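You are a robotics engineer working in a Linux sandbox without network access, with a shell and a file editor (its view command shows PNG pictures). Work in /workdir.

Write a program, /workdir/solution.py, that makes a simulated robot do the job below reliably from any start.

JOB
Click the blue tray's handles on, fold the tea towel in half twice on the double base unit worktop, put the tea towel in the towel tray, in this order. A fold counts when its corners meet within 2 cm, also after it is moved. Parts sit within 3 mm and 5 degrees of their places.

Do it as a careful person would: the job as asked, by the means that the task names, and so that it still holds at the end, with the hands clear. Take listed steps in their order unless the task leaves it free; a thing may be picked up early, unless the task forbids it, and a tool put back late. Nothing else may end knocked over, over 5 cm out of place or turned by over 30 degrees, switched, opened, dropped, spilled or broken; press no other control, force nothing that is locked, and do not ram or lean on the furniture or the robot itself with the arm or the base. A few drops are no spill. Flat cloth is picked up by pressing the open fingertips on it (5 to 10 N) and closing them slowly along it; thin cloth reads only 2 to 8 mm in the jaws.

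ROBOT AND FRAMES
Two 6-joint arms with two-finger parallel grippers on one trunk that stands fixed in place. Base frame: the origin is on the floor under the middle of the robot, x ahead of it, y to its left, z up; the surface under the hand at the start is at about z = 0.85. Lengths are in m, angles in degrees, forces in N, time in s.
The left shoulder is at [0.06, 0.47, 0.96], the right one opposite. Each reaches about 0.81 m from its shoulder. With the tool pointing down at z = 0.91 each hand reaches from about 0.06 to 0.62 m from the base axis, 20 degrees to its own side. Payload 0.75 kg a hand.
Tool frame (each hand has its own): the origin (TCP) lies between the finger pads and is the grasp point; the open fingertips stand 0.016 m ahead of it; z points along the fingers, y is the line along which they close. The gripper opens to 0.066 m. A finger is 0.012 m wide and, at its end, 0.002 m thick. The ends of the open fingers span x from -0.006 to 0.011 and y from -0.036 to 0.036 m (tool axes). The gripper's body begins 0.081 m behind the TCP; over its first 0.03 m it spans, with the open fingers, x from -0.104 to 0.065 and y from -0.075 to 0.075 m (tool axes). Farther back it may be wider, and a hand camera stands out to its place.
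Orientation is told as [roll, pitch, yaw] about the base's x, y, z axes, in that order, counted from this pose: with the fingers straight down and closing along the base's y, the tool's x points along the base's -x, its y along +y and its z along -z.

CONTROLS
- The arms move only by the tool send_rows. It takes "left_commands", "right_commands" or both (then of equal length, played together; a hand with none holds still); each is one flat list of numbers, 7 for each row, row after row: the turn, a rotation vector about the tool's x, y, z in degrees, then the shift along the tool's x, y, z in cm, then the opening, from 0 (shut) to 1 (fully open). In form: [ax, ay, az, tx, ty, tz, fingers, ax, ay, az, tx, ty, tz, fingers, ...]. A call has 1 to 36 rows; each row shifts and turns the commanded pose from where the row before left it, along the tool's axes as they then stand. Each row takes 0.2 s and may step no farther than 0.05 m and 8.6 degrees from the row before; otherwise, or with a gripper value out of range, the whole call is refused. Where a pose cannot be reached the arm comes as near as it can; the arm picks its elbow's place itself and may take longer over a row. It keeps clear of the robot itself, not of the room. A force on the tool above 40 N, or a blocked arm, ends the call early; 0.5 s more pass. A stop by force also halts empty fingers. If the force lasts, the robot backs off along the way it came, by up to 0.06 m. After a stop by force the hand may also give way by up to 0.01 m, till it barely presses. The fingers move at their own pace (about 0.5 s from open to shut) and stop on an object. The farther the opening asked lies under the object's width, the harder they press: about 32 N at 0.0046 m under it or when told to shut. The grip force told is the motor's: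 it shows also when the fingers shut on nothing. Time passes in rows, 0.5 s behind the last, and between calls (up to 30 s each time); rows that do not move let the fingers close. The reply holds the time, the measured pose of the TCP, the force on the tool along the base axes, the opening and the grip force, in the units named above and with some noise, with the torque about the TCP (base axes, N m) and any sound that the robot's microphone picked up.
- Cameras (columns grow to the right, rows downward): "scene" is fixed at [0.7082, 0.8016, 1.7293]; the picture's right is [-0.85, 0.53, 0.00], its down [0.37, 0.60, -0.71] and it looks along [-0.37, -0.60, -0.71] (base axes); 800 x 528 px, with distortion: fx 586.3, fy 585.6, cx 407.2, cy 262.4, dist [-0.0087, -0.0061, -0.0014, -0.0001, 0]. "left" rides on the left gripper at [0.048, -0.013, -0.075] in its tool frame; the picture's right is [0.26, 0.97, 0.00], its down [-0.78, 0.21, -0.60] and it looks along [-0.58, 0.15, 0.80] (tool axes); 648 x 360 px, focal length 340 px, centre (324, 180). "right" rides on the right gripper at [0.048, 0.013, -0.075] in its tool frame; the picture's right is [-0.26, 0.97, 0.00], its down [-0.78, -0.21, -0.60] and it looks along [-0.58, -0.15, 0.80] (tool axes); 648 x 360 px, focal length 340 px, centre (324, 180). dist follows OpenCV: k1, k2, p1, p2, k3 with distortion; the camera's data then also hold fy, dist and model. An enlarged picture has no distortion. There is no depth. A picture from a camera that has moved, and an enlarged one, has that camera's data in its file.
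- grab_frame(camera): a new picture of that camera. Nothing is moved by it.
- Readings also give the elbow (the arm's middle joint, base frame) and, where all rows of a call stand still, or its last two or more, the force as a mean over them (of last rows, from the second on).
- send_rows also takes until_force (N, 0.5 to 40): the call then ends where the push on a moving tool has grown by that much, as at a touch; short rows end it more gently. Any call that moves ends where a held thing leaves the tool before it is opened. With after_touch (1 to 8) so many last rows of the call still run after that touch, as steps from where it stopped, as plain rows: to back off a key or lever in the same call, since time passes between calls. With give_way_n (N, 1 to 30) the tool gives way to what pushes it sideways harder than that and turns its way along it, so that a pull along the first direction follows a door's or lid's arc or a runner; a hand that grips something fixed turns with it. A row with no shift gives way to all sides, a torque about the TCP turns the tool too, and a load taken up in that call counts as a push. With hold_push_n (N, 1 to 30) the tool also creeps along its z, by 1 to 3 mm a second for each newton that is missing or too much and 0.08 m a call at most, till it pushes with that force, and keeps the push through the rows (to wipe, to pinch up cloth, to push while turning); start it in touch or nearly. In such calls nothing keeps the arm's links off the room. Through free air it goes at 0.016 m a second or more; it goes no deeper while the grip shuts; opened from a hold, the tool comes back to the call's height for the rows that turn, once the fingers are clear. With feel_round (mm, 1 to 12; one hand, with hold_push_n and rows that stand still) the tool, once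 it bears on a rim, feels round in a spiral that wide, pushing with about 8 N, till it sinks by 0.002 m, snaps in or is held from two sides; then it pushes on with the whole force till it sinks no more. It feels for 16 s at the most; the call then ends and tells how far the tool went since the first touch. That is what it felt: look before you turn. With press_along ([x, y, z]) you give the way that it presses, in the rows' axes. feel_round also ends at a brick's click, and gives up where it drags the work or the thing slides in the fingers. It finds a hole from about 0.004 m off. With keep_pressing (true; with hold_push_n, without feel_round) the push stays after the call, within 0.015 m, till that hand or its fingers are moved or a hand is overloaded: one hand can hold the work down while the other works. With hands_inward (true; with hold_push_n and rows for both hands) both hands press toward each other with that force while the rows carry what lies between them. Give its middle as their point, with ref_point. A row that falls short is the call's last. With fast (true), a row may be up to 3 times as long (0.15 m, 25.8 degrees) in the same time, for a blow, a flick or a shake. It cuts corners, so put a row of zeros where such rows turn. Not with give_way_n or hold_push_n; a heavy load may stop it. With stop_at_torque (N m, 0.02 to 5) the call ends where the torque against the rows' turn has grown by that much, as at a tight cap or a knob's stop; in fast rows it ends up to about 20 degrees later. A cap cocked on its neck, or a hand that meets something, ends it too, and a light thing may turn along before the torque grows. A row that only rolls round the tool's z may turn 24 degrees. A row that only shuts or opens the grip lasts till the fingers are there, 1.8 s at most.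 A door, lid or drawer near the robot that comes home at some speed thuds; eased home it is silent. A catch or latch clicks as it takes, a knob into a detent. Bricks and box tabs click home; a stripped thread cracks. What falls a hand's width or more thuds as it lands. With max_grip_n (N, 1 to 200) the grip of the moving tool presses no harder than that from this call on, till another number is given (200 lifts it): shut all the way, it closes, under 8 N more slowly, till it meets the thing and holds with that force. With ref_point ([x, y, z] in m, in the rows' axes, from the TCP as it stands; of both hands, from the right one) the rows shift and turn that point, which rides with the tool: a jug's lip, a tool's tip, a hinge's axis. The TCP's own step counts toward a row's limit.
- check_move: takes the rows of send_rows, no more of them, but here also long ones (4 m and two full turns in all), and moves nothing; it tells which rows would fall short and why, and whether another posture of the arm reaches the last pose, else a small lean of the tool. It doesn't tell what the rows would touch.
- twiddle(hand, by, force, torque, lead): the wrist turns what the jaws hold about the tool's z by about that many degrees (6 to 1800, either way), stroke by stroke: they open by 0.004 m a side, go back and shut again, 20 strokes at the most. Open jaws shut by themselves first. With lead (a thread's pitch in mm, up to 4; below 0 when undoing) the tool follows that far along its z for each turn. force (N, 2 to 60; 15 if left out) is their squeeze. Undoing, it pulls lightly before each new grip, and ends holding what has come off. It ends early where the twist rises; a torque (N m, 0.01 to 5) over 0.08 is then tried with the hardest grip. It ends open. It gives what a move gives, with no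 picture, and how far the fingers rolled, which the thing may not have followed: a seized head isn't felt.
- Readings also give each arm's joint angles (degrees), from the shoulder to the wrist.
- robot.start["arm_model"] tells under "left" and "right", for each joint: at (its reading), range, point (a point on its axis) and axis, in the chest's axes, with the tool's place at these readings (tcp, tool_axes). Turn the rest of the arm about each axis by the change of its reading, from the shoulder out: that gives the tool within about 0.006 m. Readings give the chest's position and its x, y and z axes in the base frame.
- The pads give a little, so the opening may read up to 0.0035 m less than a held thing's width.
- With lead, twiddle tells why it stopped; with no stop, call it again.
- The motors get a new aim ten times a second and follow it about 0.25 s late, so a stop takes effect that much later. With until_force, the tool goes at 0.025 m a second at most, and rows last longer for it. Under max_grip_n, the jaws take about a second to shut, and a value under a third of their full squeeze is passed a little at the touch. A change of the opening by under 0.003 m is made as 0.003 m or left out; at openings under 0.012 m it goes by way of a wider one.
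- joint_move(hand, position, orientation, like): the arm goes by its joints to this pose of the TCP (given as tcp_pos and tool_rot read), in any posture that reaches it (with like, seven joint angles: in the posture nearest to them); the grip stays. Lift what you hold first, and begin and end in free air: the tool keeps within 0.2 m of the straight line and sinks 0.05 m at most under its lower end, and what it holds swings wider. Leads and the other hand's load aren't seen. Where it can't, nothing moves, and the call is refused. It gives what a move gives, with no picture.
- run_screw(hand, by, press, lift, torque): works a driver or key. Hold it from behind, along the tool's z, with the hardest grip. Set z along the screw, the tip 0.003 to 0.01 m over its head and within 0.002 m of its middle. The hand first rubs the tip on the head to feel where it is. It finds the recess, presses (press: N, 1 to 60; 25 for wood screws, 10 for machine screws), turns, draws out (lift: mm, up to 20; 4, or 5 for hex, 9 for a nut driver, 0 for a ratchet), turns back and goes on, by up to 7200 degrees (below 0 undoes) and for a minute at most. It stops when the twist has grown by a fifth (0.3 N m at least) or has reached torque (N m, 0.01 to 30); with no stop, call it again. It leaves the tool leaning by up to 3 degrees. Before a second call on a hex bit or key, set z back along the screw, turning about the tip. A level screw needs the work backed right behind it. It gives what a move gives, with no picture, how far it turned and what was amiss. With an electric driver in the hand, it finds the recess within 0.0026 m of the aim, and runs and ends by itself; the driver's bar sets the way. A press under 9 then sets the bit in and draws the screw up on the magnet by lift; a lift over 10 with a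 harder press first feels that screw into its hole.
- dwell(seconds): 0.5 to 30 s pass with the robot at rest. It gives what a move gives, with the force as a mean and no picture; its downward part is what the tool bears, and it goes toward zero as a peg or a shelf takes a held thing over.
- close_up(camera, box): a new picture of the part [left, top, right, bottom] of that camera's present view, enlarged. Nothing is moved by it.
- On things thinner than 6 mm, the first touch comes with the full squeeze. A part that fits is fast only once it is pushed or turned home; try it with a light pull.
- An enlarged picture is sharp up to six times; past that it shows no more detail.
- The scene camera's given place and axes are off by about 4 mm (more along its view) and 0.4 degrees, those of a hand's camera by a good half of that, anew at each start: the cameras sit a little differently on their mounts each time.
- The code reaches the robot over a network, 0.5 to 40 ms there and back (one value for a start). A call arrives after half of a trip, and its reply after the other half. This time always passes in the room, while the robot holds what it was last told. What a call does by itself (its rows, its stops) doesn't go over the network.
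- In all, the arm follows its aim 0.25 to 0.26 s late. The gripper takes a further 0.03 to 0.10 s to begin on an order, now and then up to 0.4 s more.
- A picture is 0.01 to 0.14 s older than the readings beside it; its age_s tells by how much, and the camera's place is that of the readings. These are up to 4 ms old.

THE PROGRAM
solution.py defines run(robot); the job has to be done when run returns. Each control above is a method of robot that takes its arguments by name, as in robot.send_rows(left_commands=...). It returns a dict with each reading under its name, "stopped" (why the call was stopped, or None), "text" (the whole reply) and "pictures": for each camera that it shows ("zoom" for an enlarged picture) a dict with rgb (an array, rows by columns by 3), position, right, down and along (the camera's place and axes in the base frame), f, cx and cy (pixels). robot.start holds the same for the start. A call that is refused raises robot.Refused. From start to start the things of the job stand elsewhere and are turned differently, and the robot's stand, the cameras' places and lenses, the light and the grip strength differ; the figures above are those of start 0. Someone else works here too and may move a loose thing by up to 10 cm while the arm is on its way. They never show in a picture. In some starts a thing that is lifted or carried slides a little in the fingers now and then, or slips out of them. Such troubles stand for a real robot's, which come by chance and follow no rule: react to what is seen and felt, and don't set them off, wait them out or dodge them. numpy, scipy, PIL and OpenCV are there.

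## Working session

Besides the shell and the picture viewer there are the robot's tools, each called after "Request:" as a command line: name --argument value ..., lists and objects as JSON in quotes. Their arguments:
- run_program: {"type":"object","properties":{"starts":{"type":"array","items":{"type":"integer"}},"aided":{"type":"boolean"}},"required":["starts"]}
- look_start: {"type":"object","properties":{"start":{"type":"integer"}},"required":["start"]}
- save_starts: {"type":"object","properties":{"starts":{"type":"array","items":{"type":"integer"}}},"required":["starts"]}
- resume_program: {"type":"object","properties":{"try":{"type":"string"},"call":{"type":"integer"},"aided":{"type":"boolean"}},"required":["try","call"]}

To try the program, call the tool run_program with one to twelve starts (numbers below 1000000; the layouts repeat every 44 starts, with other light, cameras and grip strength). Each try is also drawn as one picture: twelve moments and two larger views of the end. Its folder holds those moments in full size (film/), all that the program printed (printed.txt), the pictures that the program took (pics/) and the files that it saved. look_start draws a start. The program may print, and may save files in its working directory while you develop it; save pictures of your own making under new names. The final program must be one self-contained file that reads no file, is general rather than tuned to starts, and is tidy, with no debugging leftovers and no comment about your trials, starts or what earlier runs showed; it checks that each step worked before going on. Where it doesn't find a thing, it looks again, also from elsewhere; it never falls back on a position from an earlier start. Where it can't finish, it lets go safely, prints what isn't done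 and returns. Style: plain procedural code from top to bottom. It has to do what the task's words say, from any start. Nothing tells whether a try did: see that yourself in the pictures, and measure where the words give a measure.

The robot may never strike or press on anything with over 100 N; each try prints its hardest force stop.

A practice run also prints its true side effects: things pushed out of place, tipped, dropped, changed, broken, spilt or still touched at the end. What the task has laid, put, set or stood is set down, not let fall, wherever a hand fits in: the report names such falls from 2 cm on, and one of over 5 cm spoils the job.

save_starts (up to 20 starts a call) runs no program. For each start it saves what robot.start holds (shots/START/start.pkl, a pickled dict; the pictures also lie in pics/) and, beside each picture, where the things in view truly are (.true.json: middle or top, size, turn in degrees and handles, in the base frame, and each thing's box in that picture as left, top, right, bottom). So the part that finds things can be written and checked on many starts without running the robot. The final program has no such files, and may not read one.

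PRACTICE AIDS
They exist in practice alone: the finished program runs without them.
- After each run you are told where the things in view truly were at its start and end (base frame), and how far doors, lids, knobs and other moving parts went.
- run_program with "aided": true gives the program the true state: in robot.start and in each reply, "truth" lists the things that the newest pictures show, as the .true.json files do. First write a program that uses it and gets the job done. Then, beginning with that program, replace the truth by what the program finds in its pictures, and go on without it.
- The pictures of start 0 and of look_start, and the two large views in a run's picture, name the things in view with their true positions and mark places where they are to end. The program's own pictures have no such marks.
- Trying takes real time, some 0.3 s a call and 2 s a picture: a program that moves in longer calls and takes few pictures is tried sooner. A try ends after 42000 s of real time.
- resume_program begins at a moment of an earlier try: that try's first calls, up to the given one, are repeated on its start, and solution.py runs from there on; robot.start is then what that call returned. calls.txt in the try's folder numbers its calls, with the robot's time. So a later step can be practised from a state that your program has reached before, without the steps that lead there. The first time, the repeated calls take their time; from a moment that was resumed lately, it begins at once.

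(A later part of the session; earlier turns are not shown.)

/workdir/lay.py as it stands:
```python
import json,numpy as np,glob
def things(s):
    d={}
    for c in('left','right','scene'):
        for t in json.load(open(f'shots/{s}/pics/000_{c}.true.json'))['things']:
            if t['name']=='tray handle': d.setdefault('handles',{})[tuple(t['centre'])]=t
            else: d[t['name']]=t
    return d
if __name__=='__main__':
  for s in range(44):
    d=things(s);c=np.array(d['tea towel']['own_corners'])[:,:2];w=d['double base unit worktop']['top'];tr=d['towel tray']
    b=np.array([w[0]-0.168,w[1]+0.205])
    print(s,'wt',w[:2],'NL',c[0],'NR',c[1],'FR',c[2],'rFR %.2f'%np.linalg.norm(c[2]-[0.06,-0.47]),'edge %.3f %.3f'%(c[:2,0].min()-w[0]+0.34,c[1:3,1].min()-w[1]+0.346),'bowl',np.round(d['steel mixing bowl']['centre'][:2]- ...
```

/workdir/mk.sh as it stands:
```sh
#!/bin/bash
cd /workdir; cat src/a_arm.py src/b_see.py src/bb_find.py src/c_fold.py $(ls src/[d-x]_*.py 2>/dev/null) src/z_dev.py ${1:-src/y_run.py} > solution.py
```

```bash
cd /workdir; cat src/d_cloth.py src/y_run.py src/z_dev.py
```

```text
# ---------------------------------------------------------------- handling the cloth

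def slide(robot, layer, shown, spots, goal):
    """Press a fingertip of each hand on its spot of the layer and slide the cloth, kept taut, till the layer lies at the goal.

    Tells whether the layer still lay there to be slid."""
    spin = wrap(heading(goal[1][:, 0]) - heading(layer[1][:, 0]))
    pivot = np.mean(list(spots.values()), 0)
    start, end = flat(on(layer, pivot)), flat(on(goal, pivot))

    def place(spot, s):
        arm = turn(UP, spin * s) @ (flat(on(layer, spot)) - start)
        return start + (end - start) * [s, s * s, 0] + arm + unit(arm) * 0.004 * min(1, 5 * s) * abs(spin) / 90

    def leg(s, z, force=0):
        poses = {}
        for hand, spot in spots.items():
            point = place(spot, s)
            out = unit(point - SHOULDER[hand])
            axes = turn(np.cross(out, UP), 12) @ lean((-20 if hand == 'left' else 115) + spin * s / 4, 0)
            push = force * (0.4 * unit(point - place(spot, s - 0.05)) - UP if s else -UP)
            poses[hand] = (*pressed(hand, reaching(hand, point + z * UP, axes), push), 0.)
        return poses

    move(robot, leg(0, 0.12), leg(0, 0.025))
    if not still_there(robot, layer, pivot, shown):
        return False
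    move(robot, leg(0, 0.003, 5), step=0.012, touching=True)
    missed = {hand: flat(tip(hand)) - place(spot, 0) for hand, spot in spots.items()}
    count = 3 + int(max(np.linalg.norm(place(spot, 1) - place(spot, 0)) for spot in spots.values()) / 0.015)
    move(robot, *[leg(s, 0.003, 5) for s in np.linspace(0, 1, count)[1:]], touching=True)
    finish_slide(robot, {hand: place(spot, 1) + turn(UP, spin) @ missed[hand] for hand, spot in spots.items()})
    return True


def finish_slide(robot, ends):
    """Bring the pressing fingertips the rest of the way to these points and lift them off."""
    for _ in range(2):
        short = {hand: end - flat(tip(hand)) for hand, end in ends.items()}
        if max(np.linalg.norm(v) for v in short.values()) > 0.003:
            move(robot, {hand: (wanted[hand][0] + short[hand], wanted[hand][1]) for hand in ends}, touching=True)
    here = {hand: pose(hand) for hand in ends}
    move(robot, here, *[{hand: reaching(hand, tip(hand) + z * UP, here[hand][1]) for hand in ends} for z in (0.01, 0.04)], step=0.015)


def holds_cloth(hands):
    return all(0.0006 < width(hand) < 0.011 for hand in hands)


def take(robot, layer, spots, shown, edge, style):
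    """Scoop up the cloth where these spots of the layer overhang the worktop's edge.

    Gives the layer as each hand saw it, or None, with the hands drawn back, if one didn't get it."""
    tilts, roll, path, (ahead, above, last_roll) = style
    ends = {hand: layer for hand in spots}

    def leg(x, z, gap=JAW, wide=0., roll=roll):
        poses = {}
        for hand, spot in spots.items():
            lower = [edge + x - 0.006 * np.sin(np.radians(abs(tilts[hand]))), on(ends[hand], spot)[1] + wide * SIDE[hand], TOP + z]
            poses[hand] = (*reaching(hand, lower + turn(Y, -roll) @ X * gap / 2, side_on(hand, tilts[hand], roll)), gap / JAW)
        return poses

    move(robot, leg(path[0][0], 0.13, wide=0.02), leg(*path[0]))
    shares = []
    for hand, spot in spots.items():
        ends[hand], share = locate(hand_view(robot, hand), layer, spot, lambda at: around(spot, 0.13)(at) & shown(at), 0.006, 3, 0.003)
        log('LOOK', TAG[0], hand, round(share, 2), 'vs scene', mm(on(ends[hand], spot) - on(layer, spot)))  #DEV
        shares.append(share)
    if min(shares) > 0.6:
        move(robot, leg(*path[1]), step=0.02)
        move(robot, *[leg(*point) for point in path[2:4]], step=0.02)
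        show('under', spots)  #DEV
        move(robot, *[leg(*point) for point in path[4:]], leg(ahead, above, roll=last_roll), step=0.008)
        show('lifted', spots)  #DEV
        gaps = [JAW, 0.058, 0.05, 0.042, 0.034, 0.026, 0.02, 0.02]
        play(robot, {hand: [(*leg(ahead, above, gap, roll=last_roll)[hand][:2], before / JAW) for before, gap in zip(gaps, gaps[1:])] for hand in spots})
        jaws(robot, spots, 0, 5, max_grip_n=25)
        show('shut', spots)  #DEV
        wanted.update({hand: (pose(hand)[0], wanted[hand][1]) for hand in spots})
        if holds_cloth(spots):
            return ends
        jaws(robot, spots, 0.02)
    move(robot, leg(path[0][0], 0.01, 0.02), leg(path[0][0], 0.1, 0.02), step=0.015)
    return None


def mirror(a, b):
    """The reflection that lays a on b."""
    n = unit(b - a)
    return n * (n @ (a + b)), np.eye(3) - 2 * np.outer(n, n)


def carry_over(robot, starts, goals, style, yaw):
    """Take the held edge over the rest of the cloth and wait a little short of its goal. Tells whether it is still held."""
    tilts, roll = style[:2]

    def leg(s, z, roll):
        return {hand: reaching(hand, flat(starts[hand] + s * (goals[hand] - starts[hand])) + z * length * UP, side_on(hand, tilts[hand], roll, yaw * s)) for hand in starts}

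    length = np.mean([np.linalg.norm(flat(goals[hand]) - flat(starts[hand])) for hand in starts])
    path = [(0.04, 0.11, roll), (0.2, 0.27, roll), (0.3, 0.35, roll), (0.4, 0.42, 26), (0.5, 0.46, 10), (0.65, 0.43, 0), (0.82, 0.27, 0)]
    move(robot, *[leg(*point) for point in path], leg(1 - 0.021 / length, 0.04 / length, 0), step=0.022)
    return holds_cloth(starts)


def lay_down(robot, goals, style, yaw, floor):
    """Set the held edge down and let go of it."""
    def leg(x, z, gap):
        return {hand: (*reaching(hand, flat(goal) + (x + gap / 2) * way(yaw) + (floor + z) * UP, side_on(hand, style[0][hand], 0, yaw)), gap / JAW) for hand, goal in goals.items()}

    move(robot, leg(-0.008, 0.022, 0), step=0.01)
    move(robot, leg(0, 0.008, 0), step=0.006)
    DEV['rel'] = {hand: tip(hand) for hand in goals}; DEV['down'] = look_truth(robot, 'down')  #DEV
    jaws(robot, goals, 0.014, 4)
    move(robot, leg(0.02, 0.043, 0.014), step=0.008)
    move(robot, shifted(goals, 0.03 * UP))


def off_goal(layer, goal, spots):
    """How far these spots of the layer lie from their goal, toward or away from the worktop's edge."""
    return np.abs((on(layer, spots) - on(goal, spots))[..., 0]).max()


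def clear_of(tray):
    return max(part[:, 1].max() for part in placed(TRAY, tray))


# ---------------------------------------------------------------- the first fold

# The reflection of the cut that brings both near corners as close to the far ones as its skew allows.
FIRST_CREASE = mirror(-way(-1.9), way(-1.9))
# Each hand lets go a little off its goal: the tab beyond the fingers falls forward, and the lower layer gives a little.
FIRST_LEAD = {'left': np.array([-0.0062, -0.0005, 0]), 'right': np.array([-0.0031, -0.0022, 0])}
MEET = 0.02
NEAR, FAR = {'left': NEAR_LEFT, 'right': NEAR_RIGHT}, {'left': FAR_LEFT, 'right': FAR_RIGHT}


def take_near_edge(robot, towel, tray, edge):
    """Slide the flat towel till it overhangs the worktop and take its near corners.

    Gives the towel, the scene's view of it and the towel as each hand saw it, or three Nones."""
    for attempt in range(7):
        TAG[0] = 'flat'  #DEV
        towel, view = find_layer(robot, towel, MIDDLE, everywhere, 0.28)
        if towel is None:
            break
        y = max(towel[0][1] - (0 if attempt else 0.015), clear_of(tray) + 0.217)
        goal = np.array([edge - 0.019 + 0.15, y, TOP + PLY]), np.eye(3)
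        log('SLID', mm(edge - on(towel, CORNERS[:2])[:, 0]), 'true', mm(edge - true_corners()[:2, 0]), 'z', mm(true_corners()[:2, 2] - TOP))  #DEV
        if off_goal(towel, goal, CORNERS[:2]) < 0.005 + 0.0005 * attempt and y - towel[0][1] < 0.015:
            TAG[0] = 'take1'  #DEV
            ends = take(robot, towel, {hand: NEAR[hand] - [0, 0.015 * SIDE[hand]] for hand in HANDS}, everywhere, edge, FIRST)
            if ends:
                return towel, view, ends
        elif slide(robot, towel, everywhere, {'left': NEAR_LEFT + [0.055, -0.07], 'right': NEAR_RIGHT + [0.055, 0.06]}, goal):
            towel = goal
        park(robot)
    return None, None, None


def fold_once(robot, towel, view, ends):
    """Lay the held near corners on the far ones. Gives the upper layer, or None."""
    c0 = true_corners()  #DEV
    move(robot, shifted(HANDS, -0.022 * X), step=0.008)
    before = locate(view, towel, MIDDLE, far_part, 0.002, 0.5)[0]
    TAG[0] = 'drawn1'  #DEV
    drawn_back, share = locate(scene_view(robot, towel[0], 0.28), (before[0] - 0.012 * X, before[1]), MIDDLE, far_part, 0.005, 1)
    towel = within(drawn_back, relative(before, towel))
    grips = {hand: spot_of(within(drawn_back, relative(before, ends[hand])), tip(hand)) - [0.003, 0] for hand in HANDS}
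    c = true_corners()  #DEV
    for i, hand in enumerate(HANDS): log('TAB1', hand, round(share, 2), 'taut', mm(NEAR[hand] - grips[hand]), 'true (tool)', mm((c[i] - tip(hand)) @ pose(hand)[1]), 'drawn', mm(on(drawn_back, FAR[hand]) - on(before, FAR[hand]))[:2], mm(c[3 - i] - c0[3 - i])[:2])  #DEV
    top = within(towel, FIRST_CREASE)
    yaw = heading(-top[1] @ towel[1].T @ X)
    goals = {hand: on(top, grips[hand]) + FIRST_LEAD[hand] for hand in HANDS}
    if not carry_over(robot, {hand: tip(hand) for hand in HANDS}, goals, FIRST, yaw):
        return None
    c1 = look_truth(robot, 'hover1')  #DEV
    lay_down(robot, goals, FIRST, yaw, PLY)
    park(robot)
    c2 = look_truth(robot, 'fold1')  #DEV
    for i, hand in enumerate(HANDS):  #DEV
        log('RES1', hand, 'miss', mm(c2[i] - c2[3 - i]), 'aimed', mm(on(top, NEAR[hand]) - on(towel, FAR[hand]))[:2], 'tip-low', mm(DEV['rel'][hand] - DEV['down'][3 - i]), 'tab', mm(DEV['down'][i] - DEV['rel'][hand]), 'hand', mm(DEV['rel'][hand] - goals[hand])[:2], 'low moved', mm(c1[3 - i] - c[3 - i])[:2], mm(DEV['down'][3 - i] - c1[3 - i])[:2], mm(c2[3 - i] - DEV['down'][3 - i])[:2])  #DEV
    return top[0] + PLY * UP, top[1]


def lower_layer(view, top):
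    """The strip's lower layer, as the view shows it where it sticks out beside the upper one; or None."""
    hem = cloth(np.linspace(1, 0, 40), 0)

    def exposed(spots):
        above = spot_of(top, on(low, spots))
        return (above[:, 0] < np.interp(above[:, 1], hem[:, 1], hem[:, 0]) - 0.003) & (spots[:, 0] > 0.09)

    low = within((top[0] - PLY * UP, top[1]), FIRST_CREASE)
    for shift in (0.004, 0.002):
        low, share = locate(view, low, np.array([0.13, 0]), exposed, shift, 200 * shift)
    return low if share > 0.7 else None


def check_strip(robot, top):
    """The strip's upper layer, or None, and whether its corners lie on the lower ones."""
    TAG[0] = 'strip'  #DEV
    top, view = find_layer(robot, top, STRIP_MIDDLE, near_half, 0.24)
    low = top and lower_layer(view, top)
    if low: log('STRIP', [mm(on(top, NEAR[hand]) - on(low, FAR[hand]))[:2] for hand in HANDS])  #DEV
    return top, bool(low) and all(np.linalg.norm(on(top, NEAR[hand]) - on(low, FAR[hand])) < MEET for hand in HANDS)


# ---------------------------------------------------------------- the second fold

CREASE_END = cloth(1, 0.48)
# The usual way from the right fingertips to the held corners; it changes less in the grip than the view before it tells.
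TAB = np.array([-0.0183, -0.017, 0])


def take_strip_end(robot, top, edge):
    """Turn the strip to point away from the robot, with its right end over the worktop's edge, and take that end.

    Gives the strip's far end, the spot of it that lies over the lower corner, the way from the right fingertips to the middle of the
    held corners and how far the right hand's view differs from the scene camera's; or None."""
    axes = turn(UP, 92 - heading(top[1][:, :2] @ (CREASE_END - NEAR_RIGHT))) @ top[1]
    goal = np.array([edge - 0.012, max(-0.045, on(top, NEAR_RIGHT)[1] + 0.075), top[0][2]]) - axes[:, :2] @ NEAR_RIGHT, axes
    for attempt in range(6):
        slid = slide(robot, top, near_half, {'left': np.array([-0.06, 0.1]), 'right': np.array([-0.08, -0.115])}, goal)
        park(robot)
        TAG[0] = 'turned'  #DEV
        top, view = find_layer(robot, goal if slid else top, STRIP_MIDDLE, near_half, 0.24)
        if top is None:
            break
        near_end = locate(view, top, np.array([-0.075, -0.17]), right_end, 0.005, 3)[0]
        c = true_corners(); log('TURNED', 'off', mm(on(near_end, [NEAR_RIGHT, CREASE_END]) - on(goal, [NEAR_RIGHT, CREASE_END])), 'true over', mm(edge - c[1:3, 0]), 'z', mm(c[1:3, 2] - TOP), 'pairs', mm(c[0] - c[3]), mm(c[1] - c[2]))  #DEV
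        if off_goal(near_end, goal, [NEAR_RIGHT, CREASE_END]) < 0.0035 + 0.0005 * attempt:
            TAG[0] = 'take2'  #DEV
            ends = take(robot, near_end, {'left': CREASE_END - [0.027, 0], 'right': NEAR_RIGHT + [0.012, 0]}, near_half, edge, SECOND)
            if ends:
                far_end = locate(view, top, NEAR_LEFT, left_end, 0.008, 5)[0]
                low = lower_layer(view, top) or within(top, FIRST_CREASE)
                pair = (NEAR_RIGHT + spot_of(near_end, on(low, FAR_RIGHT))) / 2
                return far_end, spot_of(far_end, on(low, FAR_LEFT)), on(ends['right'], pair) - tip('right'), on(ends['right'], pair) - on(near_end, pair)
            park(robot)
        else:
            top = near_end
    return None


def fold_again(robot, end, under, tab, drift):
    """Lay the strip's held end on its far end. Gives the top layer, or None."""
    before = on(end, NEAR_LEFT)  #DEV
    back = (NEAREST - tip('right')[0]) * X
    move(robot, shifted(HANDS, back + 0.005 * UP), step=0.015)
    starts = {hand: tip(hand) for hand in HANDS}
    TAG[0] = 'far2'  #DEV
    end = end[0] + back + 0.008 * X, end[1]
    end, share = locate(scene_view(robot, on(end, NEAR_LEFT + [0.04, -0.04]), 0.14), end, NEAR_LEFT, left_end, 0.015, 5)
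    c = true_corners(); log('TAB2', round(share, 2), 'plain', mm(tab), 'far end lag', mm(on(end, NEAR_LEFT) - before - back), 'free length %.0f' % (1000 * np.linalg.norm(flat(on(end, NEAR_LEFT)) - flat(tip('right')))), 'true (tool)', mm((c[1:3] - tip('right')) @ pose('right')[1]), 'far vs truth', mm(on(end, NEAR_LEFT) - c[0])[:2], 'under', mm(on(end, under) - c[3])[:2], 'drift', mm(drift))  #DEV
    pair, target = flat(starts['right'] + TAB + (tab - TAB) * [0.4, 0.6, 0] + 0.006 * X), on(end, (NEAR_LEFT + under) / 2)
    crease = mirror(pair, flat(target + drift * [0.5, 1, 0] + 0.002 * Y))
    yaw = heading(-crease[1] @ X)
    goals = {hand: crease[0] + crease[1] @ starts[hand] + 0.0005 * X for hand in HANDS}
    if not carry_over(robot, starts, goals, SECOND, yaw):
        return None
    c1 = look_truth(robot, 'hover2')  #DEV
    lay_down(robot, goals, SECOND, yaw, 0.005)
    park(robot)
    c2 = look_truth(robot, 'fold2'); d = DEV['down']; low = [0, 3]  #DEV
    log('RES2', spread(c2), 'miss', mm(c2[1:3].mean(0) - c2[low].mean(0)), 'tip-low', mm(DEV['rel']['right'] - d[low].mean(0)), 'tab', mm(d[1:3] - DEV['rel']['right']), 'hand', mm(DEV['rel']['right'] - goals['right'])[:2], 'low moved', *[mm((q - p)[low, :2].mean(0)) for p, q in ((c, c1), (c1, d), (d, c2))], 'yaw %.1f' % yaw)  #DEV
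    axes = crease[1] @ end[1] @ FIRST_CREASE[1]
    return np.r_[target[:2] - axes[:2, :2] @ FAR_RIGHT, TOP + 4 * PLY], axes


# ---------------------------------------------------------------- taking the towel to the tray

PACKET_MIDDLE, PACKET_CORNER = np.array([0.075, -0.095]), np.array([0.146, -0.185])


def swivel(robot, packet, goal):
    """Press the left hand's open fingertips on the folded towel, draw it near, turn it round and slide it to the goal.

    Tells whether the towel still lay there to be slid."""
    spin = wrap(heading(goal[1][:, 0]) - heading(packet[1][:, 0]))
    start, end = flat(on(packet, PACKET_MIDDLE)), flat(on(goal, PACKET_MIDDLE))
    pivot = end + 0.035 * X if abs(spin) > 30 else start
    first = heading(start - SHOULDER['left'])
    path = [np.r_[start, first], np.r_[pivot, heading(pivot - SHOULDER['left'])], np.r_[pivot, first + spin], np.r_[end, first + spin]]

    def leg(place, z, force=0, toward=np.zeros(3)):
        return {'left': (*pressed('left', reaching('left', place[:3] + z * UP, lean(place[3], 0)), force * (0.4 * toward - UP)), 1.)}

    move(robot, leg(path[0], 0.12), leg(path[0], 0.03))
    if not still_there(robot, packet, PACKET_MIDDLE, top_quarter):
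        return False
    move(robot, leg(path[0], 0.007, 6), step=0.012, touching=True)
    missed = flat(tip('left')) - start
    legs = []
    for a, b in zip(path, path[1:]):
        length = np.linalg.norm((b - a)[:3])
        places = np.linspace(a, b, 2 + int(max(length / 0.015, abs(b - a)[3] / 6)))[1:]
        legs += [leg(place, 0.007, 6, (b - a)[:3] / max(length, 0.01)) for place in places]
    move(robot, *legs, touching=True)
    finish_slide(robot, {'left': end + turn(UP, spin) @ missed})
    return True


def take_packet(robot, packet, tray, edge):
    """Turn the folded towel till its four corners overhang the worktop, and take it by them. Tells whether it is held."""
    axes = turn(UP, 180 - heading(packet[1][:, :2] @ PACKET_CORNER)) @ packet[1]
    goal = np.array([edge - 0.026, max(0.07, clear_of(tray) + 0.15), packet[0][2]]) - axes[:, :2] @ PACKET_CORNER, axes
    for attempt in range(7):
        TAG[0] = 'packet'  #DEV
        packet = find_layer(robot, packet, np.array([0.1, -0.14]), top_quarter, 0.17)[0]
        if packet is None:
            break
        log('BROUGHT', mm(on(packet, PACKET_CORNER) - on(goal, PACKET_CORNER))[:2], round(wrap(heading(packet[1][:, 0]) - heading(goal[1][:, 0]))), spread(true_corners()), 'vs truth', mm(on(packet, FAR_RIGHT) - true_corners()[2]), 'over', mm(edge - true_corners()[:, 0]))  #DEV
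        if off_goal(packet, goal, PACKET_CORNER) < 0.003 + 0.0005 * attempt and angle(packet[1].T @ goal[1], np.eye(3)) < 15:
            TAG[0] = 'take3'  #DEV
            if take(robot, packet, {'right': PACKET_CORNER}, top_quarter, edge, THIRD):
                look_truth(robot, 'held3'); log('HELD3', spread(true_corners()), mm((true_corners() - tip('right')) @ pose('right')[1]))  #DEV
                return True
        elif swivel(robot, packet, goal):
            packet = goal
        park(robot)
    return False


def lay_in_tray(robot, tray):
    """Lower the hanging towel into the tray, drawing it back over the floor so that it lies flat. Tells whether it is seen there."""
    tilt, length, roll = THIRD[0]['right'], 0.208, 20

    def leg(back, z, roll, gap=0):
        yaw = wrap(heading(tray[1][:, 0]) + 45, 180) - 84
        point = tray[0] + (0.126 - back - gap / 2) * way(yaw) + 0.005 * way(yaw + 90) + (FLOOR + z) * UP
        return {'right': (*reaching('right', point, side_on('right', 2, roll, yaw)), gap / JAW)}

    lifts = (0.02, 0.05, THIRD[3][2]), (0.09, 0.15, 10), (0.13, length + 0.1, 0)
    move(robot, *[{'right': reaching('right', tip('right') + [x, 0, z], side_on('right', tilt, r))} for x, z, r in lifts], step=0.025)
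    look_truth(robot, 'hanging', tip('right') - 0.1 * UP); log('HANG', spread(true_corners()), 'tabs', mm((true_corners() - tip('right')) @ pose('right')[1][:, 2]), 'w %.4f' % width('right'))  #DEV
    for _ in range(3):
        if not holds_cloth(['right']):
            return False
        move(robot, leg(0.015, length + 0.1, 0), step=0.025)
        TAG[0] = 'tray3'  #DEV
        before, tray = tray, tray_in(robot, tray)[0] or tray
        log('   tray moved', mm(tray[0] - before[0]))  #DEV
        if np.linalg.norm(tray[0] - before[0]) < 0.006:
            break
    move(robot, leg(0.008, length + 0.006, 0), step=0.015)
    move(robot, leg(0.04, length - 0.025, 0), leg(length / 2 + 0.02, length / 2 + 0.005, roll / 2), step=0.012)
    move(robot, leg(length - 0.016, 0.035, roll), leg(length - 0.003, 0.016, roll), step=0.012)
    look_truth(robot, 'laid', tray[0]); log('LAID', spread(true_corners()), mm(true_corners().mean(0) - tip('right')))  #DEV
    jaws(robot, ['right'], 0.018, 4)
    move(robot, leg(length + 0.008, 0.05, roll, 0.018), leg(length + 0.015, 0.11, roll, 0.018), step=0.012)
    park(robot)
    TAG[0] = 'end'  #DEV
    view = scene_view(robot, tray[0], 0.2)
    floor = drawn(view, placed([block([-0.06, 0.06], [-0.05, 0.05], [0.02])], tray), tray[0], 0.2) > 0
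    c = true_corners(); log('END', spread(c), mm(relative(tray, (c.mean(0), np.eye(3)))[0]), 'pale %.2f' % blue_or_grey(view, tray[0], 0.2)[floor].mean())  #DEV
    return blue_or_grey(view, tray[0], 0.2)[floor].mean() < -0.3


# ---------------------------------------------------------------- the job

def work(robot, undone):
    """Do the steps in their order, striking each from the list once it is done."""
    park(robot)
    towel, edge = get_bearings(robot)
    if towel is None:
        return
    if fit_handles(robot) == 2:
        undone.remove('clicking the handles on')
    park(robot)
    tray = find_tray(robot)[0]
    if tray is None:
        return

    towel, view, ends = take_near_edge(robot, towel, tray, edge)
    top = fold_once(robot, towel, view, ends) if ends else None
    top, met = check_strip(robot, top) if top else (None, False)
    if top is None:
        return
    if met:
        undone.remove('the first fold')

    held = take_strip_end(robot, top, edge)
    packet = held and fold_again(robot, *held)
    if packet is None:
        return
    undone.remove('the second fold')

    tray = find_tray(robot, tray)[0] or tray
    if take_packet(robot, packet, tray, edge) and lay_in_tray(robot, tray):
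        undone.remove('putting the towel in the tray')


def run(robot):
    undone = ['clicking the handles on', 'the first fold', 'the second fold', 'putting the towel in the tray']
    begin(robot)
    dev_params()  #DEV
    try:
        work(robot, undone)
    except robot.Refused as refusal:
        print('A call was refused:', refusal)
    if undone:
        let_go(robot)
        print('Not done:', ', '.join(undone))
    log('UNDONE', undone)  #DEV


# ---- dev helpers
import os, re, pickle
LOGF, KEPT, TAG, DEV, P = [], [], ['start'], {}, {}
def log(*a):
    if not LOGF: LOGF.append(open('log.txt', 'w'))
    np.set_printoptions(precision=4, suppress=True, linewidth=200)
    print('%.1f' % state.get('time', 0), *a, file=LOGF[0], flush=True)
def extra(): return ' | '.join(l for l in state['text'].split('\n') if not l.startswith(('left_', 'right_', 'left joints', 'right joints', 'chest', 'time')))
def mm(x): return np.round(np.asarray(x) * 1000).astype(int).tolist()
def show(tag, hands=HANDS):
    log('  ', tag, *['%s err %s F %s w %.4f' % (h[0], mm(tip(h) - wanted[h][0] - wanted[h][1] @ TIP), np.round(state[h + '_contact_force']).astype(int).tolist(), width(h)) for h in hands], extra())
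def variant(): return int(re.search(r'start(\d+)', os.getcwd()).group(1)) // 44
def truth(name): return [t for t in state.get('truth', []) if t['name'] == name]
def keep(tag, r, cam):
    pic = r['pictures'][cam]
    cv2.imwrite('k%03d_%s_%s.png' % (len(KEPT), tag, cam[0]), np.asarray(pic['rgb'])[..., ::-1])
    camera = eye(pic) if cam == 'zoom' else within(pose(cam), mount[cam])
    KEPT.append(dict(tag=tag, cam=cam, camera=camera, pic={k: v for k, v in pic.items() if k != 'rgb'}, truth=r.get('truth'), flaws=dict(flaws), mount=dict(mount), offset=DEV.get('offset'), state={k: v for k, v in state.items() if k not in ('pictures', 'truth', 'arm_model', 'text')}))
    pickle.dump((state['arm_model'], KEPT), open('kept.pkl', 'wb'))
    if r.get('truth'): state['truth'] = r['truth'] + [t for t in state.get('truth', []) if t['name'] not in {u['name'] for u in r['truth']}]
def true_corners():
    t = truth('tea towel')
    return np.array(t[0]['own_corners']) + DEV.get('offset', 0) if t else np.zeros((4, 3))
def look_truth(robot, tag, at=None):
    if 'truth' not in state: return np.zeros((4, 3))
    TAG[0] = tag; scene_view(robot, true_corners().mean(0) if at is None else under_view(robot, at), 0.26 if at is None else 0.22)
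    return true_corners()
def dev_draw(pic, camera, layer, shown, share):
    im = np.array(pic['rgb'][..., ::-1])
    for st in STRIPES + [(0, 1, 0, 1)]:
        b = border(*st); W = on(layer, b); ok = shown(b)
        for p, u, k in zip(W, project(pic, W, camera), ok):
            if (p - camera[0]) @ camera[1][:, 2] > 0.02 and np.abs(u).max() < 3000: cv2.circle(im, (int(round(u[0])), int(round(u[1]))), 1, (0, 0, 255) if k else (0, 200, 255), -1)
    cv2.putText(im, '%.2f' % share, (5, im.shape[0] - 8), 0, 0.7, (0, 255, 0), 2)
    cv2.imwrite('f%03d_%s.jpg' % (len(KEPT) - 1, TAG[0]), im)
def dev_outline(view, shape, frame, marks, share):
    im = np.array(view[0]['rgb'][..., ::-1])
    for u in marks: cv2.circle(im, (int(round(u[0])), int(round(u[1]))), 1, (0, 255, 0), -1)
    for u in project(view[0], placed([outline(shape, frame, view[1][0], 0.002)[0]], frame)[0], view[1]):
        if np.abs(u).max() < 3000: cv2.circle(im, (int(round(u[0])), int(round(u[1]))), 1, (0, 0, 255), -1)
    cv2.putText(im, '%.2f' % share, (5, im.shape[0] - 8), 0, 0.7, (0, 255, 0), 2)
    DEV['n'] = DEV.get('n', 0) + 1; DEV['im'] = im
    if KEPT: cv2.imwrite('o%03d_%s_%d.jpg' % (len(KEPT) - 1, TAG[0], DEV['n']), im)
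def spread(c): return 'max %.0f %s' % (1000 * np.linalg.norm(c[:, None] - c, axis=2).max(), str(mm(c - c.mean(0))).replace(', ', ','))
def true_layer(c):
    m = c[:, :2].mean(0); H = CORNERS.T @ (c[:, :2] - m)
    return np.r_[m, TOP + PLY], turn(UP, np.degrees(np.arctan2(H[0, 1] - H[1, 0], H[0, 0] + H[1, 1])))
def under_view(robot, at): return np.r_[shadow(at[None], eye(robot.start['pictures']['scene'])[0])[0], TOP]
def dev_tray(robot, tray):
    if 'truth' not in state: return ''
    scene_view(robot, tray[0], 0.2)
    return [(mm(t['centre'][2] - TOP), t['tilt']) for t in truth('towel tray') + truth('tray handle')]
def dev_params():
    THIRD[3][:] = [(0.002, 0.013, 12), (0.001, 0.014, 22)][variant() % 2]
    log('start', THIRD[3])
```

```bash
cd /workdir; cat dry.py; cat lg.sh sp.py pk.py dec.py
```

```text
"""Kinematic dry run: no physics, checks reach, row limits and clearances."""
import pickle,sys,os,json,numpy as np,importlib,traceback
from scipy.spatial.transform import Rotation as Rot
from scipy.spatial import cKDTree
import lay
class Refused(Exception): pass
def inverse(S,h,p,R,q):
    q,read,J=S.follow(h,np.array(q,float),(p,R));lim=np.array(S.state['arm_model'][h]['range'])
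    if np.linalg.norm(read[0]-p)>1e-3 or (q<lim[:,0]-1e-6).any() or (q>lim[:,1]+1e-6).any(): return None
    return q
def grid(*r,s=0.012): return np.stack(np.meshgrid(*[np.linspace(a,b,max(2,int((b-a)/s)+1)) for a,b in r]),-1).reshape(-1,3)
BODY=np.vstack([grid((-.025,.025),(-.075,.075),(-.115,-.081)),grid((.02,.065),(-.03,.03),(-.11,-.065)),grid((-.112,-.03),(-.04,.04),(-.135,-.08)),grid((-.035,.035),(-.035,.035),(-.24,-.11))])
def cloud(p,R,g):
    f=[[x*(1 if z>-.02 else 2),s*(g*.033+(0.003 if z>-0.01 else 0.015)),z] for s in(1,-1) for x in(-.006,.011) for z in np.linspace(-.08,.0155,9)]
    return np.vstack([BODY,f])@R.T+p
class Dry:
    Refused=Refused
    def __init__(s,start,S):
        os.chdir('/workdir');s.S=S;s.start=pickle.load(open(f'/workdir/shots/{start%44}/start.pkl','rb'));s.T=lay.things(start%44)
        s.start['truth']=list(v for k,v in s.T.items() if k!='handles')+list(s.T.get('handles',{}).values())
        s.r={k:v for k,v in s.start.items() if k not in('pictures',)};s.r['stopped']=None;s.r['text']='';s.n=0;s.g={'left':1,'right':1};s.worst={};s.true={}
        w=np.array(s.T['double base unit worktop']['top']);s.w=w
        s.bowl=w[:2]+[-0.168,0.205];s.caddy=w[:2]+[0.132,0.195];s.roll=w[:2]+[0.252,-0.035];s.kettle=w[:2]+[0.112,-0.535]
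        t=s.T['towel tray'];s.tray=np.array(t['centre']),S.turn(S.UP,t['yaw'])
    def note(s,kind,d,lim):
        if d<lim:
            k=(kind,s.where)
            s.worst[k]=min(s.worst.get(k,9),d)
    def send_rows(s,**k):
        S=s.S;s.n+=1;s.r['text']='heard: snap' if s.n%7==0 else ''
        s.where='#%d '%s.n+'/'.join('%s:%d'%(f.name,f.lineno) for f in traceback.extract_stack() if f.filename.endswith('solution.py') and f.name not in('send','play','move','run','jaws','work')) or 'run'
        cur={h:[np.array(s.r[h+'_tcp_pos']),Rot.from_euler('xyz',s.r[h+'_tool_rot'],degrees=True).as_matrix()@S.DOWN,np.array(s.r[h+'_joint angles'])] for h in S.HANDS}
        rows={h:np.reshape(k[h+'_commands'],(-1,7)) for h in S.HANDS if h+'_commands' in k};n=len(list(rows.values())[0]);assert n<=36
        for i in range(n):
            for h in rows:
                row=rows[h][i];p,R,q=cur[h]
                if np.linalg.norm(row[:3])>8.6 or np.linalg.norm(row[3:6])>5 or not 0<=row[6]<=1: print('ROW LIMIT',s.where,h,row)
                p=p+R@row[3:6]/100
                if 'feel_edge' in s.where and p[2]<0.86 and p[0]>s.w[0]-0.35-0.011: s.lag=p[0]-(s.w[0]-0.35-0.011)
                else: s.lag=0
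                R=R@Rot.from_rotvec(row[:3],degrees=True).as_matrix();s.g[h]=row[6]
                q2=inverse(S,h,p,R,q)
                if q2 is None or q2[3]>168: s.note('UNREACHABLE '+h,-1,0)
                else: s.note('singular '+h,(abs(q2[5])-8)/1000,0.011);q=q2
                cur[h]=[p,R,q]
                if os.environ.get('Q') and os.environ['Q'] in s.where and h==os.environ.get('QH','left') and i%2==0: print(s.where,i,np.round(p,3),np.round(q[[0,1,3,4,5,6]]).astype(int))
            C={h:cloud(*cur[h][:2],s.g[h]) for h in S.HANDS}
            s.note('hands',cKDTree(C['left']).query(C['right'])[0].min(),0.02)
            for h in rows:
                c=C[h]
                for name,ctr,r,top in(('bowl',s.bowl,0.125,0.974),('caddy',s.caddy,0.12,1.045),('roll',s.roll,0.06,1.08),('kettle',s.kettle,0.072,1.07)):
                    rr=r if name!='bowl' else 0.125*np.sqrt(np.clip(0.25+0.75*(c[:,2]-0.85)/0.124,0.01,1))
                    s.note(name+' '+h,np.maximum(np.linalg.norm(c[:,:2]-ctr,axis=1)-rr,c[:,2]-top).min(),0.02)
                if 'handle' not in s.where or 'park' in s.where:
                    if 'lay_in' in s.where: c=c[:len(BODY)]
                    l=(c-s.tray[0])@s.tray[1];s.note('tray '+h,np.minimum(np.max([np.abs(l[:,0])-.118,np.abs(l[:,1])-.105,c[:,2]-.89],0),np.max([np.abs(l[:,0])-.138,np.abs(l[:,1])-.03,c[:,2]-.937],0)).min(),0.02)
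                b=c[:len(BODY)];s.note('top '+h,np.maximum(b[:,2]-0.85,s.w[0]-0.35-b[:,0]).min(),0.015)
        if str(s.n) in os.environ.get('DRAW','').split(','):
            import cv2
            im=np.full((600,900,3),255,np.uint8);px=lambda p:(int(450-p[1]*1000),int(750-p[0]*1000))
            cv2.circle(im,px(s.bowl),125,(0,0,0));cv2.line(im,px([s.w[0]-.35,1]),px([s.w[0]-.35,-1]),(0,0,0))
            for a,b in((.118,.105),(.138,.03)): cv2.polylines(im,[np.array([px(s.tray[0]+s.tray[1]@[i*a,j*b,0]) for i,j in((1,1),(1,-1),(-1,-1),(-1,1))])],True,(255,0,0))
            for h in S.HANDS:
                for p in sorted(C[h],key=lambda p:-p[2]):
                    t=np.clip((p[2]-.85)/.2,0,1);cv2.circle(im,px(p),2,(int(200*t),int(200*t),255) if h=='left' else (int(200*t),160,int(200*t)),-1)
            cv2.putText(im,s.where,(5,20),0,.6,(0,0,0));cv2.imwrite('/workdir/v/dry%d.png'%s.n,im)
        for h in rows:
            p,R,q=cur[h];s.r[h+'_tcp_pos']=list(p);s.r[h+'_tool_rot']=list(Rot.from_matrix(R@S.DOWN).as_euler('xyz',degrees=True));s.r[h+'_joint angles']=list(q);s.r[h+'_grip_width']=max(0.019 if 'handle' in s.where or 'click' in s.where else 0.002,s.g[h]*0.066);s.true[h]=list(p)
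        s.r['time']+=0.5+0.2*n
        if s.lag:
            p,R,q=cur['right'];p=p-[s.lag,0,0];return dict(s.r,right_tcp_pos=list(p))
        return dict(s.r)
    def grab_frame(s,**k): return dict(s.r,pictures=s.start['pictures'])
    def close_up(s,**k): return dict(s.r,pictures={'zoom':s.start['pictures']['scene']})
def stub(S,rb):
    tt=rb.T['towel tray'];tray=np.r_[tt['centre'][:2],0.85],S.turn(S.UP,tt['yaw']);H=list(rb.T['handles'].values())
    first=[S.true_layer(np.array(rb.T['tea towel']['own_corners']))]
    S.find_layer=lambda r,layer,*a:(first.pop() if first else layer,1);S.find_tray=S.tray_in=lambda r,*a:(tray,1);S.still_there=lambda *a:True
    S.blue_or_grey=lambda v,m,r:-np.ones((2*round(r/S.CELL)+1,)*2)
    def lh(v,t):
        if H: h=H.pop();return np.r_[h['centre'][:2],0.854],S.turn(S.UP,h['yaw'])
    S.loose_handle=lh;S.fit_outline=lambda v,sh,f,*a:(f,1.)
    S.keep=lambda *a:None;S.locate=lambda view,layer,*a:(layer,1.);S.match_stripes=lambda p,c,*a:(c,1.);S.finger_mount=lambda h,p:S.mount[h];S.FRICTION=S.FRICTION*0;S.STIFF=S.STIFF*1e3
if __name__=='__main__':
    for st in map(int,sys.argv[1:]):
        os.chdir('/workdir');import solution;importlib.reload(solution);rb=Dry(st,solution);stub(solution,rb)
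        if hasattr(solution,'dry_stub'): solution.dry_stub(rb)
        os.makedirs(f'/tmp/d_start{st}',exist_ok=True);os.chdir(f'/tmp/d_start{st}');solution.run(rb);print('--',st,'calls',rb.n,'t %.0f'%rb.r['time'])
        W={}
        import re
        for (kind,where),d in rb.worst.items():
            k=kind,re.sub(r':\d+','',where.split(' ',1)[1]);W[k]=min(W.get(k,(9,'')),(d,where.split()[0]))
        print('   ','; '.join('%s %.0f %s %s'%(k[0],d*1000,n,k[1]) for k,(d,n) in W.items() if d<float(os.environ.get('LIM',0.012))))
#!/bin/bash
# lg.sh run pattern starts...
r=$1; p=$2; shift; shift
for s in "$@"; do echo "== $s $(head -1 runs/${r}_start$s/log.txt | cut -c1-60)"; grep -E "$p" runs/${r}_start$s/log.txt | sed -E "s/TOWEL \[\[.*\]\] L/L/; s/tip \[[^]]*\] lag \[[^]]*\] //; s/\{'centre.*top_z': //; s/'lies_open': //" | cut -c1-${W:-130}; done
import sys, numpy as np, ast
for line in sys.stdin:
    if not line.strip(): continue
    s, c = line.split(None, 1); c = np.array(ast.literal_eval(c.strip())) * 1000
    d = np.linalg.norm(c[:, None] - c, axis=2); d2 = np.linalg.norm((c[:, None] - c)[..., :2], axis=2)
    print(s, 'max3d %.1f xy %.1f' % (d.max(), d2.max()), ' '.join('%d%d:%.0f' % (i, j, d[i, j]) for i, j in ((0, 3), (1, 2), (0, 1), (3, 2), (0, 2), (1, 3))))
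import pickle,numpy as np,glob,sys
np.set_printoptions(linewidth=220,suppress=True,precision=1)
def T(k):
    t=[t for t in k['truth'] or [] if t['name']=='tea towel']
    return t[0] if t else None
def packet_coords(t):
    c=np.array(t['own_corners']); d=c.mean(0)[:2]-np.array(t['centre'][:2]); a=np.arctan2(d[1],d[0])
    return c,np.degrees(a),np.linalg.norm(d)
rows={}
for d in sorted(sum([glob.glob('runs/%s_*'%a) for a in sys.argv[1:]],[])):
    m,K=pickle.load(open(d+'/kept.pkl','rb'))
    out={}
    for tag in ('fold2','packet','end'):
        ks=[k for k in K if k['tag']==tag and T(k)]
        if not ks: continue
        k=ks[0] if tag=='fold2' else ks[-1]
        c,a,r=packet_coords(T(k))
        out[tag]=(c,a,r)
    rows[d]=out
    if len(out)<3: continue
    s=d[5:]
    for tag in out:
        c,a,r=out[tag]
        b=np.radians(a-39.5)  # u along the long side
        R=np.array([[np.cos(b),np.sin(b),0],[-np.sin(b),np.cos(b),0],[0,0,1]])
        q=(c-c[3])@R.T*1000
        D=np.linalg.norm(q[:,None]-q,axis=2)
        s+=' | %s 0%s 1%s 2%s %2.0f'%(tag[0],*[str(q[i].round().astype(int).tolist()).replace(' ','').ljust(12) for i in range(3)],D.max())
    print(s)
import re,glob,sys,json,numpy as np
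np.set_printoptions(linewidth=220,suppress=True,precision=1)
def arr(s): return np.array(json.loads(s),float)
A=r'(\[[-\d, \[\]]*\])'
rows=[];names=[]
for d in sorted(sum([glob.glob('runs/%s_*'%a) for a in sys.argv[1:]],[])):
    L=open(d+'/log.txt').read()
    t=re.search(r'TAB2 ([\d.]+) plain %s far end lag %s free length (\d+) true \(tool\) %s far vs truth %s under %s'%((A,)*5),L)
    r=re.search(r'RES2 .* miss %s tip-low %s tab %s hand %s low moved (\[.*?\]) (\[.*?\]) (\[.*?\]) yaw (\S+)'%((A,)*4),L)
    if not t or not r: continue
    plain,lag,free,true,far,under=arr(t[2]),arr(t[3]),float(t[4]),arr(t[5]),arr(t[6]),arr(t[7])
    miss,tl,tab,hand,m1,m2,m3=[arr(r[i]) for i in range(1,8)];yaw=float(r[8])
    fin=miss[:2]+m3-tl[:2]
    tb=plain[:2].copy(); tb[0]=-18.3+0.4*(tb[0]+18.3)+6
    n=np.array([np.cos(np.radians(yaw/2)),np.sin(np.radians(yaw/2))]); pred=tb-2*n*(n@tb)
    rows.append(np.r_[miss[:2],(far+under)/2,m1,m2+m3,hand,fin-pred,tab.mean(0)[:2],fin-tab.mean(0)[:2],plain[:2],true.mean(0)[[0,2]],lag[:2],yaw,free]);names.append(d[5:])
R=np.array(rows)
cols='mx my ex ey m1x m1y m2x m2y hx hy tex tey dnx dny fallx fally plx ply trx trz lagx lagy yaw free'.split()
print(' '*14,*['%5s'%c for c in cols])
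for n,r in zip(names,R): print(n.ljust(14),*['%5.1f'%v for v in r])
print('mean'.ljust(14),*['%5.1f'%v for v in R.mean(0)]);print('sd'.ljust(14),*['%5.1f'%v for v in R.std(0)])
al=R[:,0]*0.48-R[:,1]*0.88
print('corr along'.ljust(14),*['%5.2f'%np.corrcoef(al,v)[0,1] for v in R.T]); print('along',al.mean(),al.std())
np.save('/tmp/dec.npy',R)
```

```bash
cd /workdir; ./mk.sh; LIM=0.02 timeout 550 python dry.py 0 7 14 23 44 51 2>&1 | cut -c1-900
```

```text
-- 0 calls 107 t 226
    bowl left 19 #52 take_near_edge/slide; tray right 18 #72 take_strip_end/slide; hands 19 #77 take_strip_end/take; singular left 10 #78 take_strip_end/take; hands 19 #81 fold_again; hands 18 #82 fold_again/carry_over; singular left 5 #82 fold_again/carry_over; tray right 2 #104 lay_in_tray
-- 7 calls 111 t 227
    bowl left 10 #8 get_bearings/calibrate; bowl left 4 #67 fold_once/carry_over; bowl left 6 #68 fold_once/lay_down; tray right 16 #68 fold_once/lay_down; singular left 4 #82 take_strip_end/take; singular right 6 #82 take_strip_end/take; hands 19 #83 take_strip_end/take; singular left 9 #85 fold_again; singular right 10 #85 fold_again; hands 19 #85 fold_again; hands 18 #86 fold_again/carry_over; singular left 7 #86 fold_again/carry_over; bowl left 15 #89 fold_again/lay_down; tray right 2 #108 lay_in_tray
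-- 14 calls 107 t 229
    tray right 19 #7 get_bearings/calibrate; tray right 11 #9 get_bearings/feel_edge; tray right 18 #52 take_near_edge/slide; tray right 11 #63 fold_once/carry_over; bowl left 12 #63 fold_once/carry_over; bowl left 13 #64 fold_once/lay_down; tray right -1 #64 fold_once/lay_down; tray right 6 #71 take_strip_end/slide; singular left 8 #78 take_strip_end/take; hands 19 #77 take_strip_end/take; hands 19 #81 fold_again; hands 18 #82 fold_again/carry_over; singular left 1 #82 fold_again/carry_over; tray right 17 #82 fold_again/carry_over; tray right 4 #84 fold_again/lay_down; tray right 1 #104 lay_in_tray
-- 23 calls 107 t 231
    bowl left 18 #63 fold_once/carry_over; bowl left 19 #64 fold_once/lay_down; hands 19 #77 take_strip_end/take; singular left 10 #78 take_strip_end/take; hands 19 #81 fold_again; hands 18 #82 fold_again/carry_over; singular left 5 #82 fold_again/carry_over; tray right 2 #105 lay_in_tray
-- 44 calls 107 t 226
    bowl left 19 #52 take_near_edge/slide; tray right 18 #72 take_strip_end/slide; hands 19 #77 take_strip_end/take; singular left 10 #78 take_strip_end/take; hands 19 #81 fold_again; hands 18 #82 fold_again/carry_over; singular left 5 #82 fold_again/carry_over; tray right 2 #104 lay_in_tray
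-- 51 calls 111 t 227
    bowl left 10 #8 get_bearings/calibrate; bowl left 4 #67 fold_once/carry_over; bowl left 6 #68 fold_once/lay_down; tray right 16 #68 fold_once/lay_down; singular left 4 #82 take_strip_end/take; singular right 6 #82 take_strip_end/take; hands 19 #83 take_strip_end/take; singular left 9 #85 fold_again; singular right 10 #85 fold_again; hands 19 #85 fold_again; hands 18 #86 fold_again/carry_over; singular left 7 #86 fold_again/carry_over; bowl left 15 #89 fold_again/lay_down; tray right 2 #108 lay_in_tray
```

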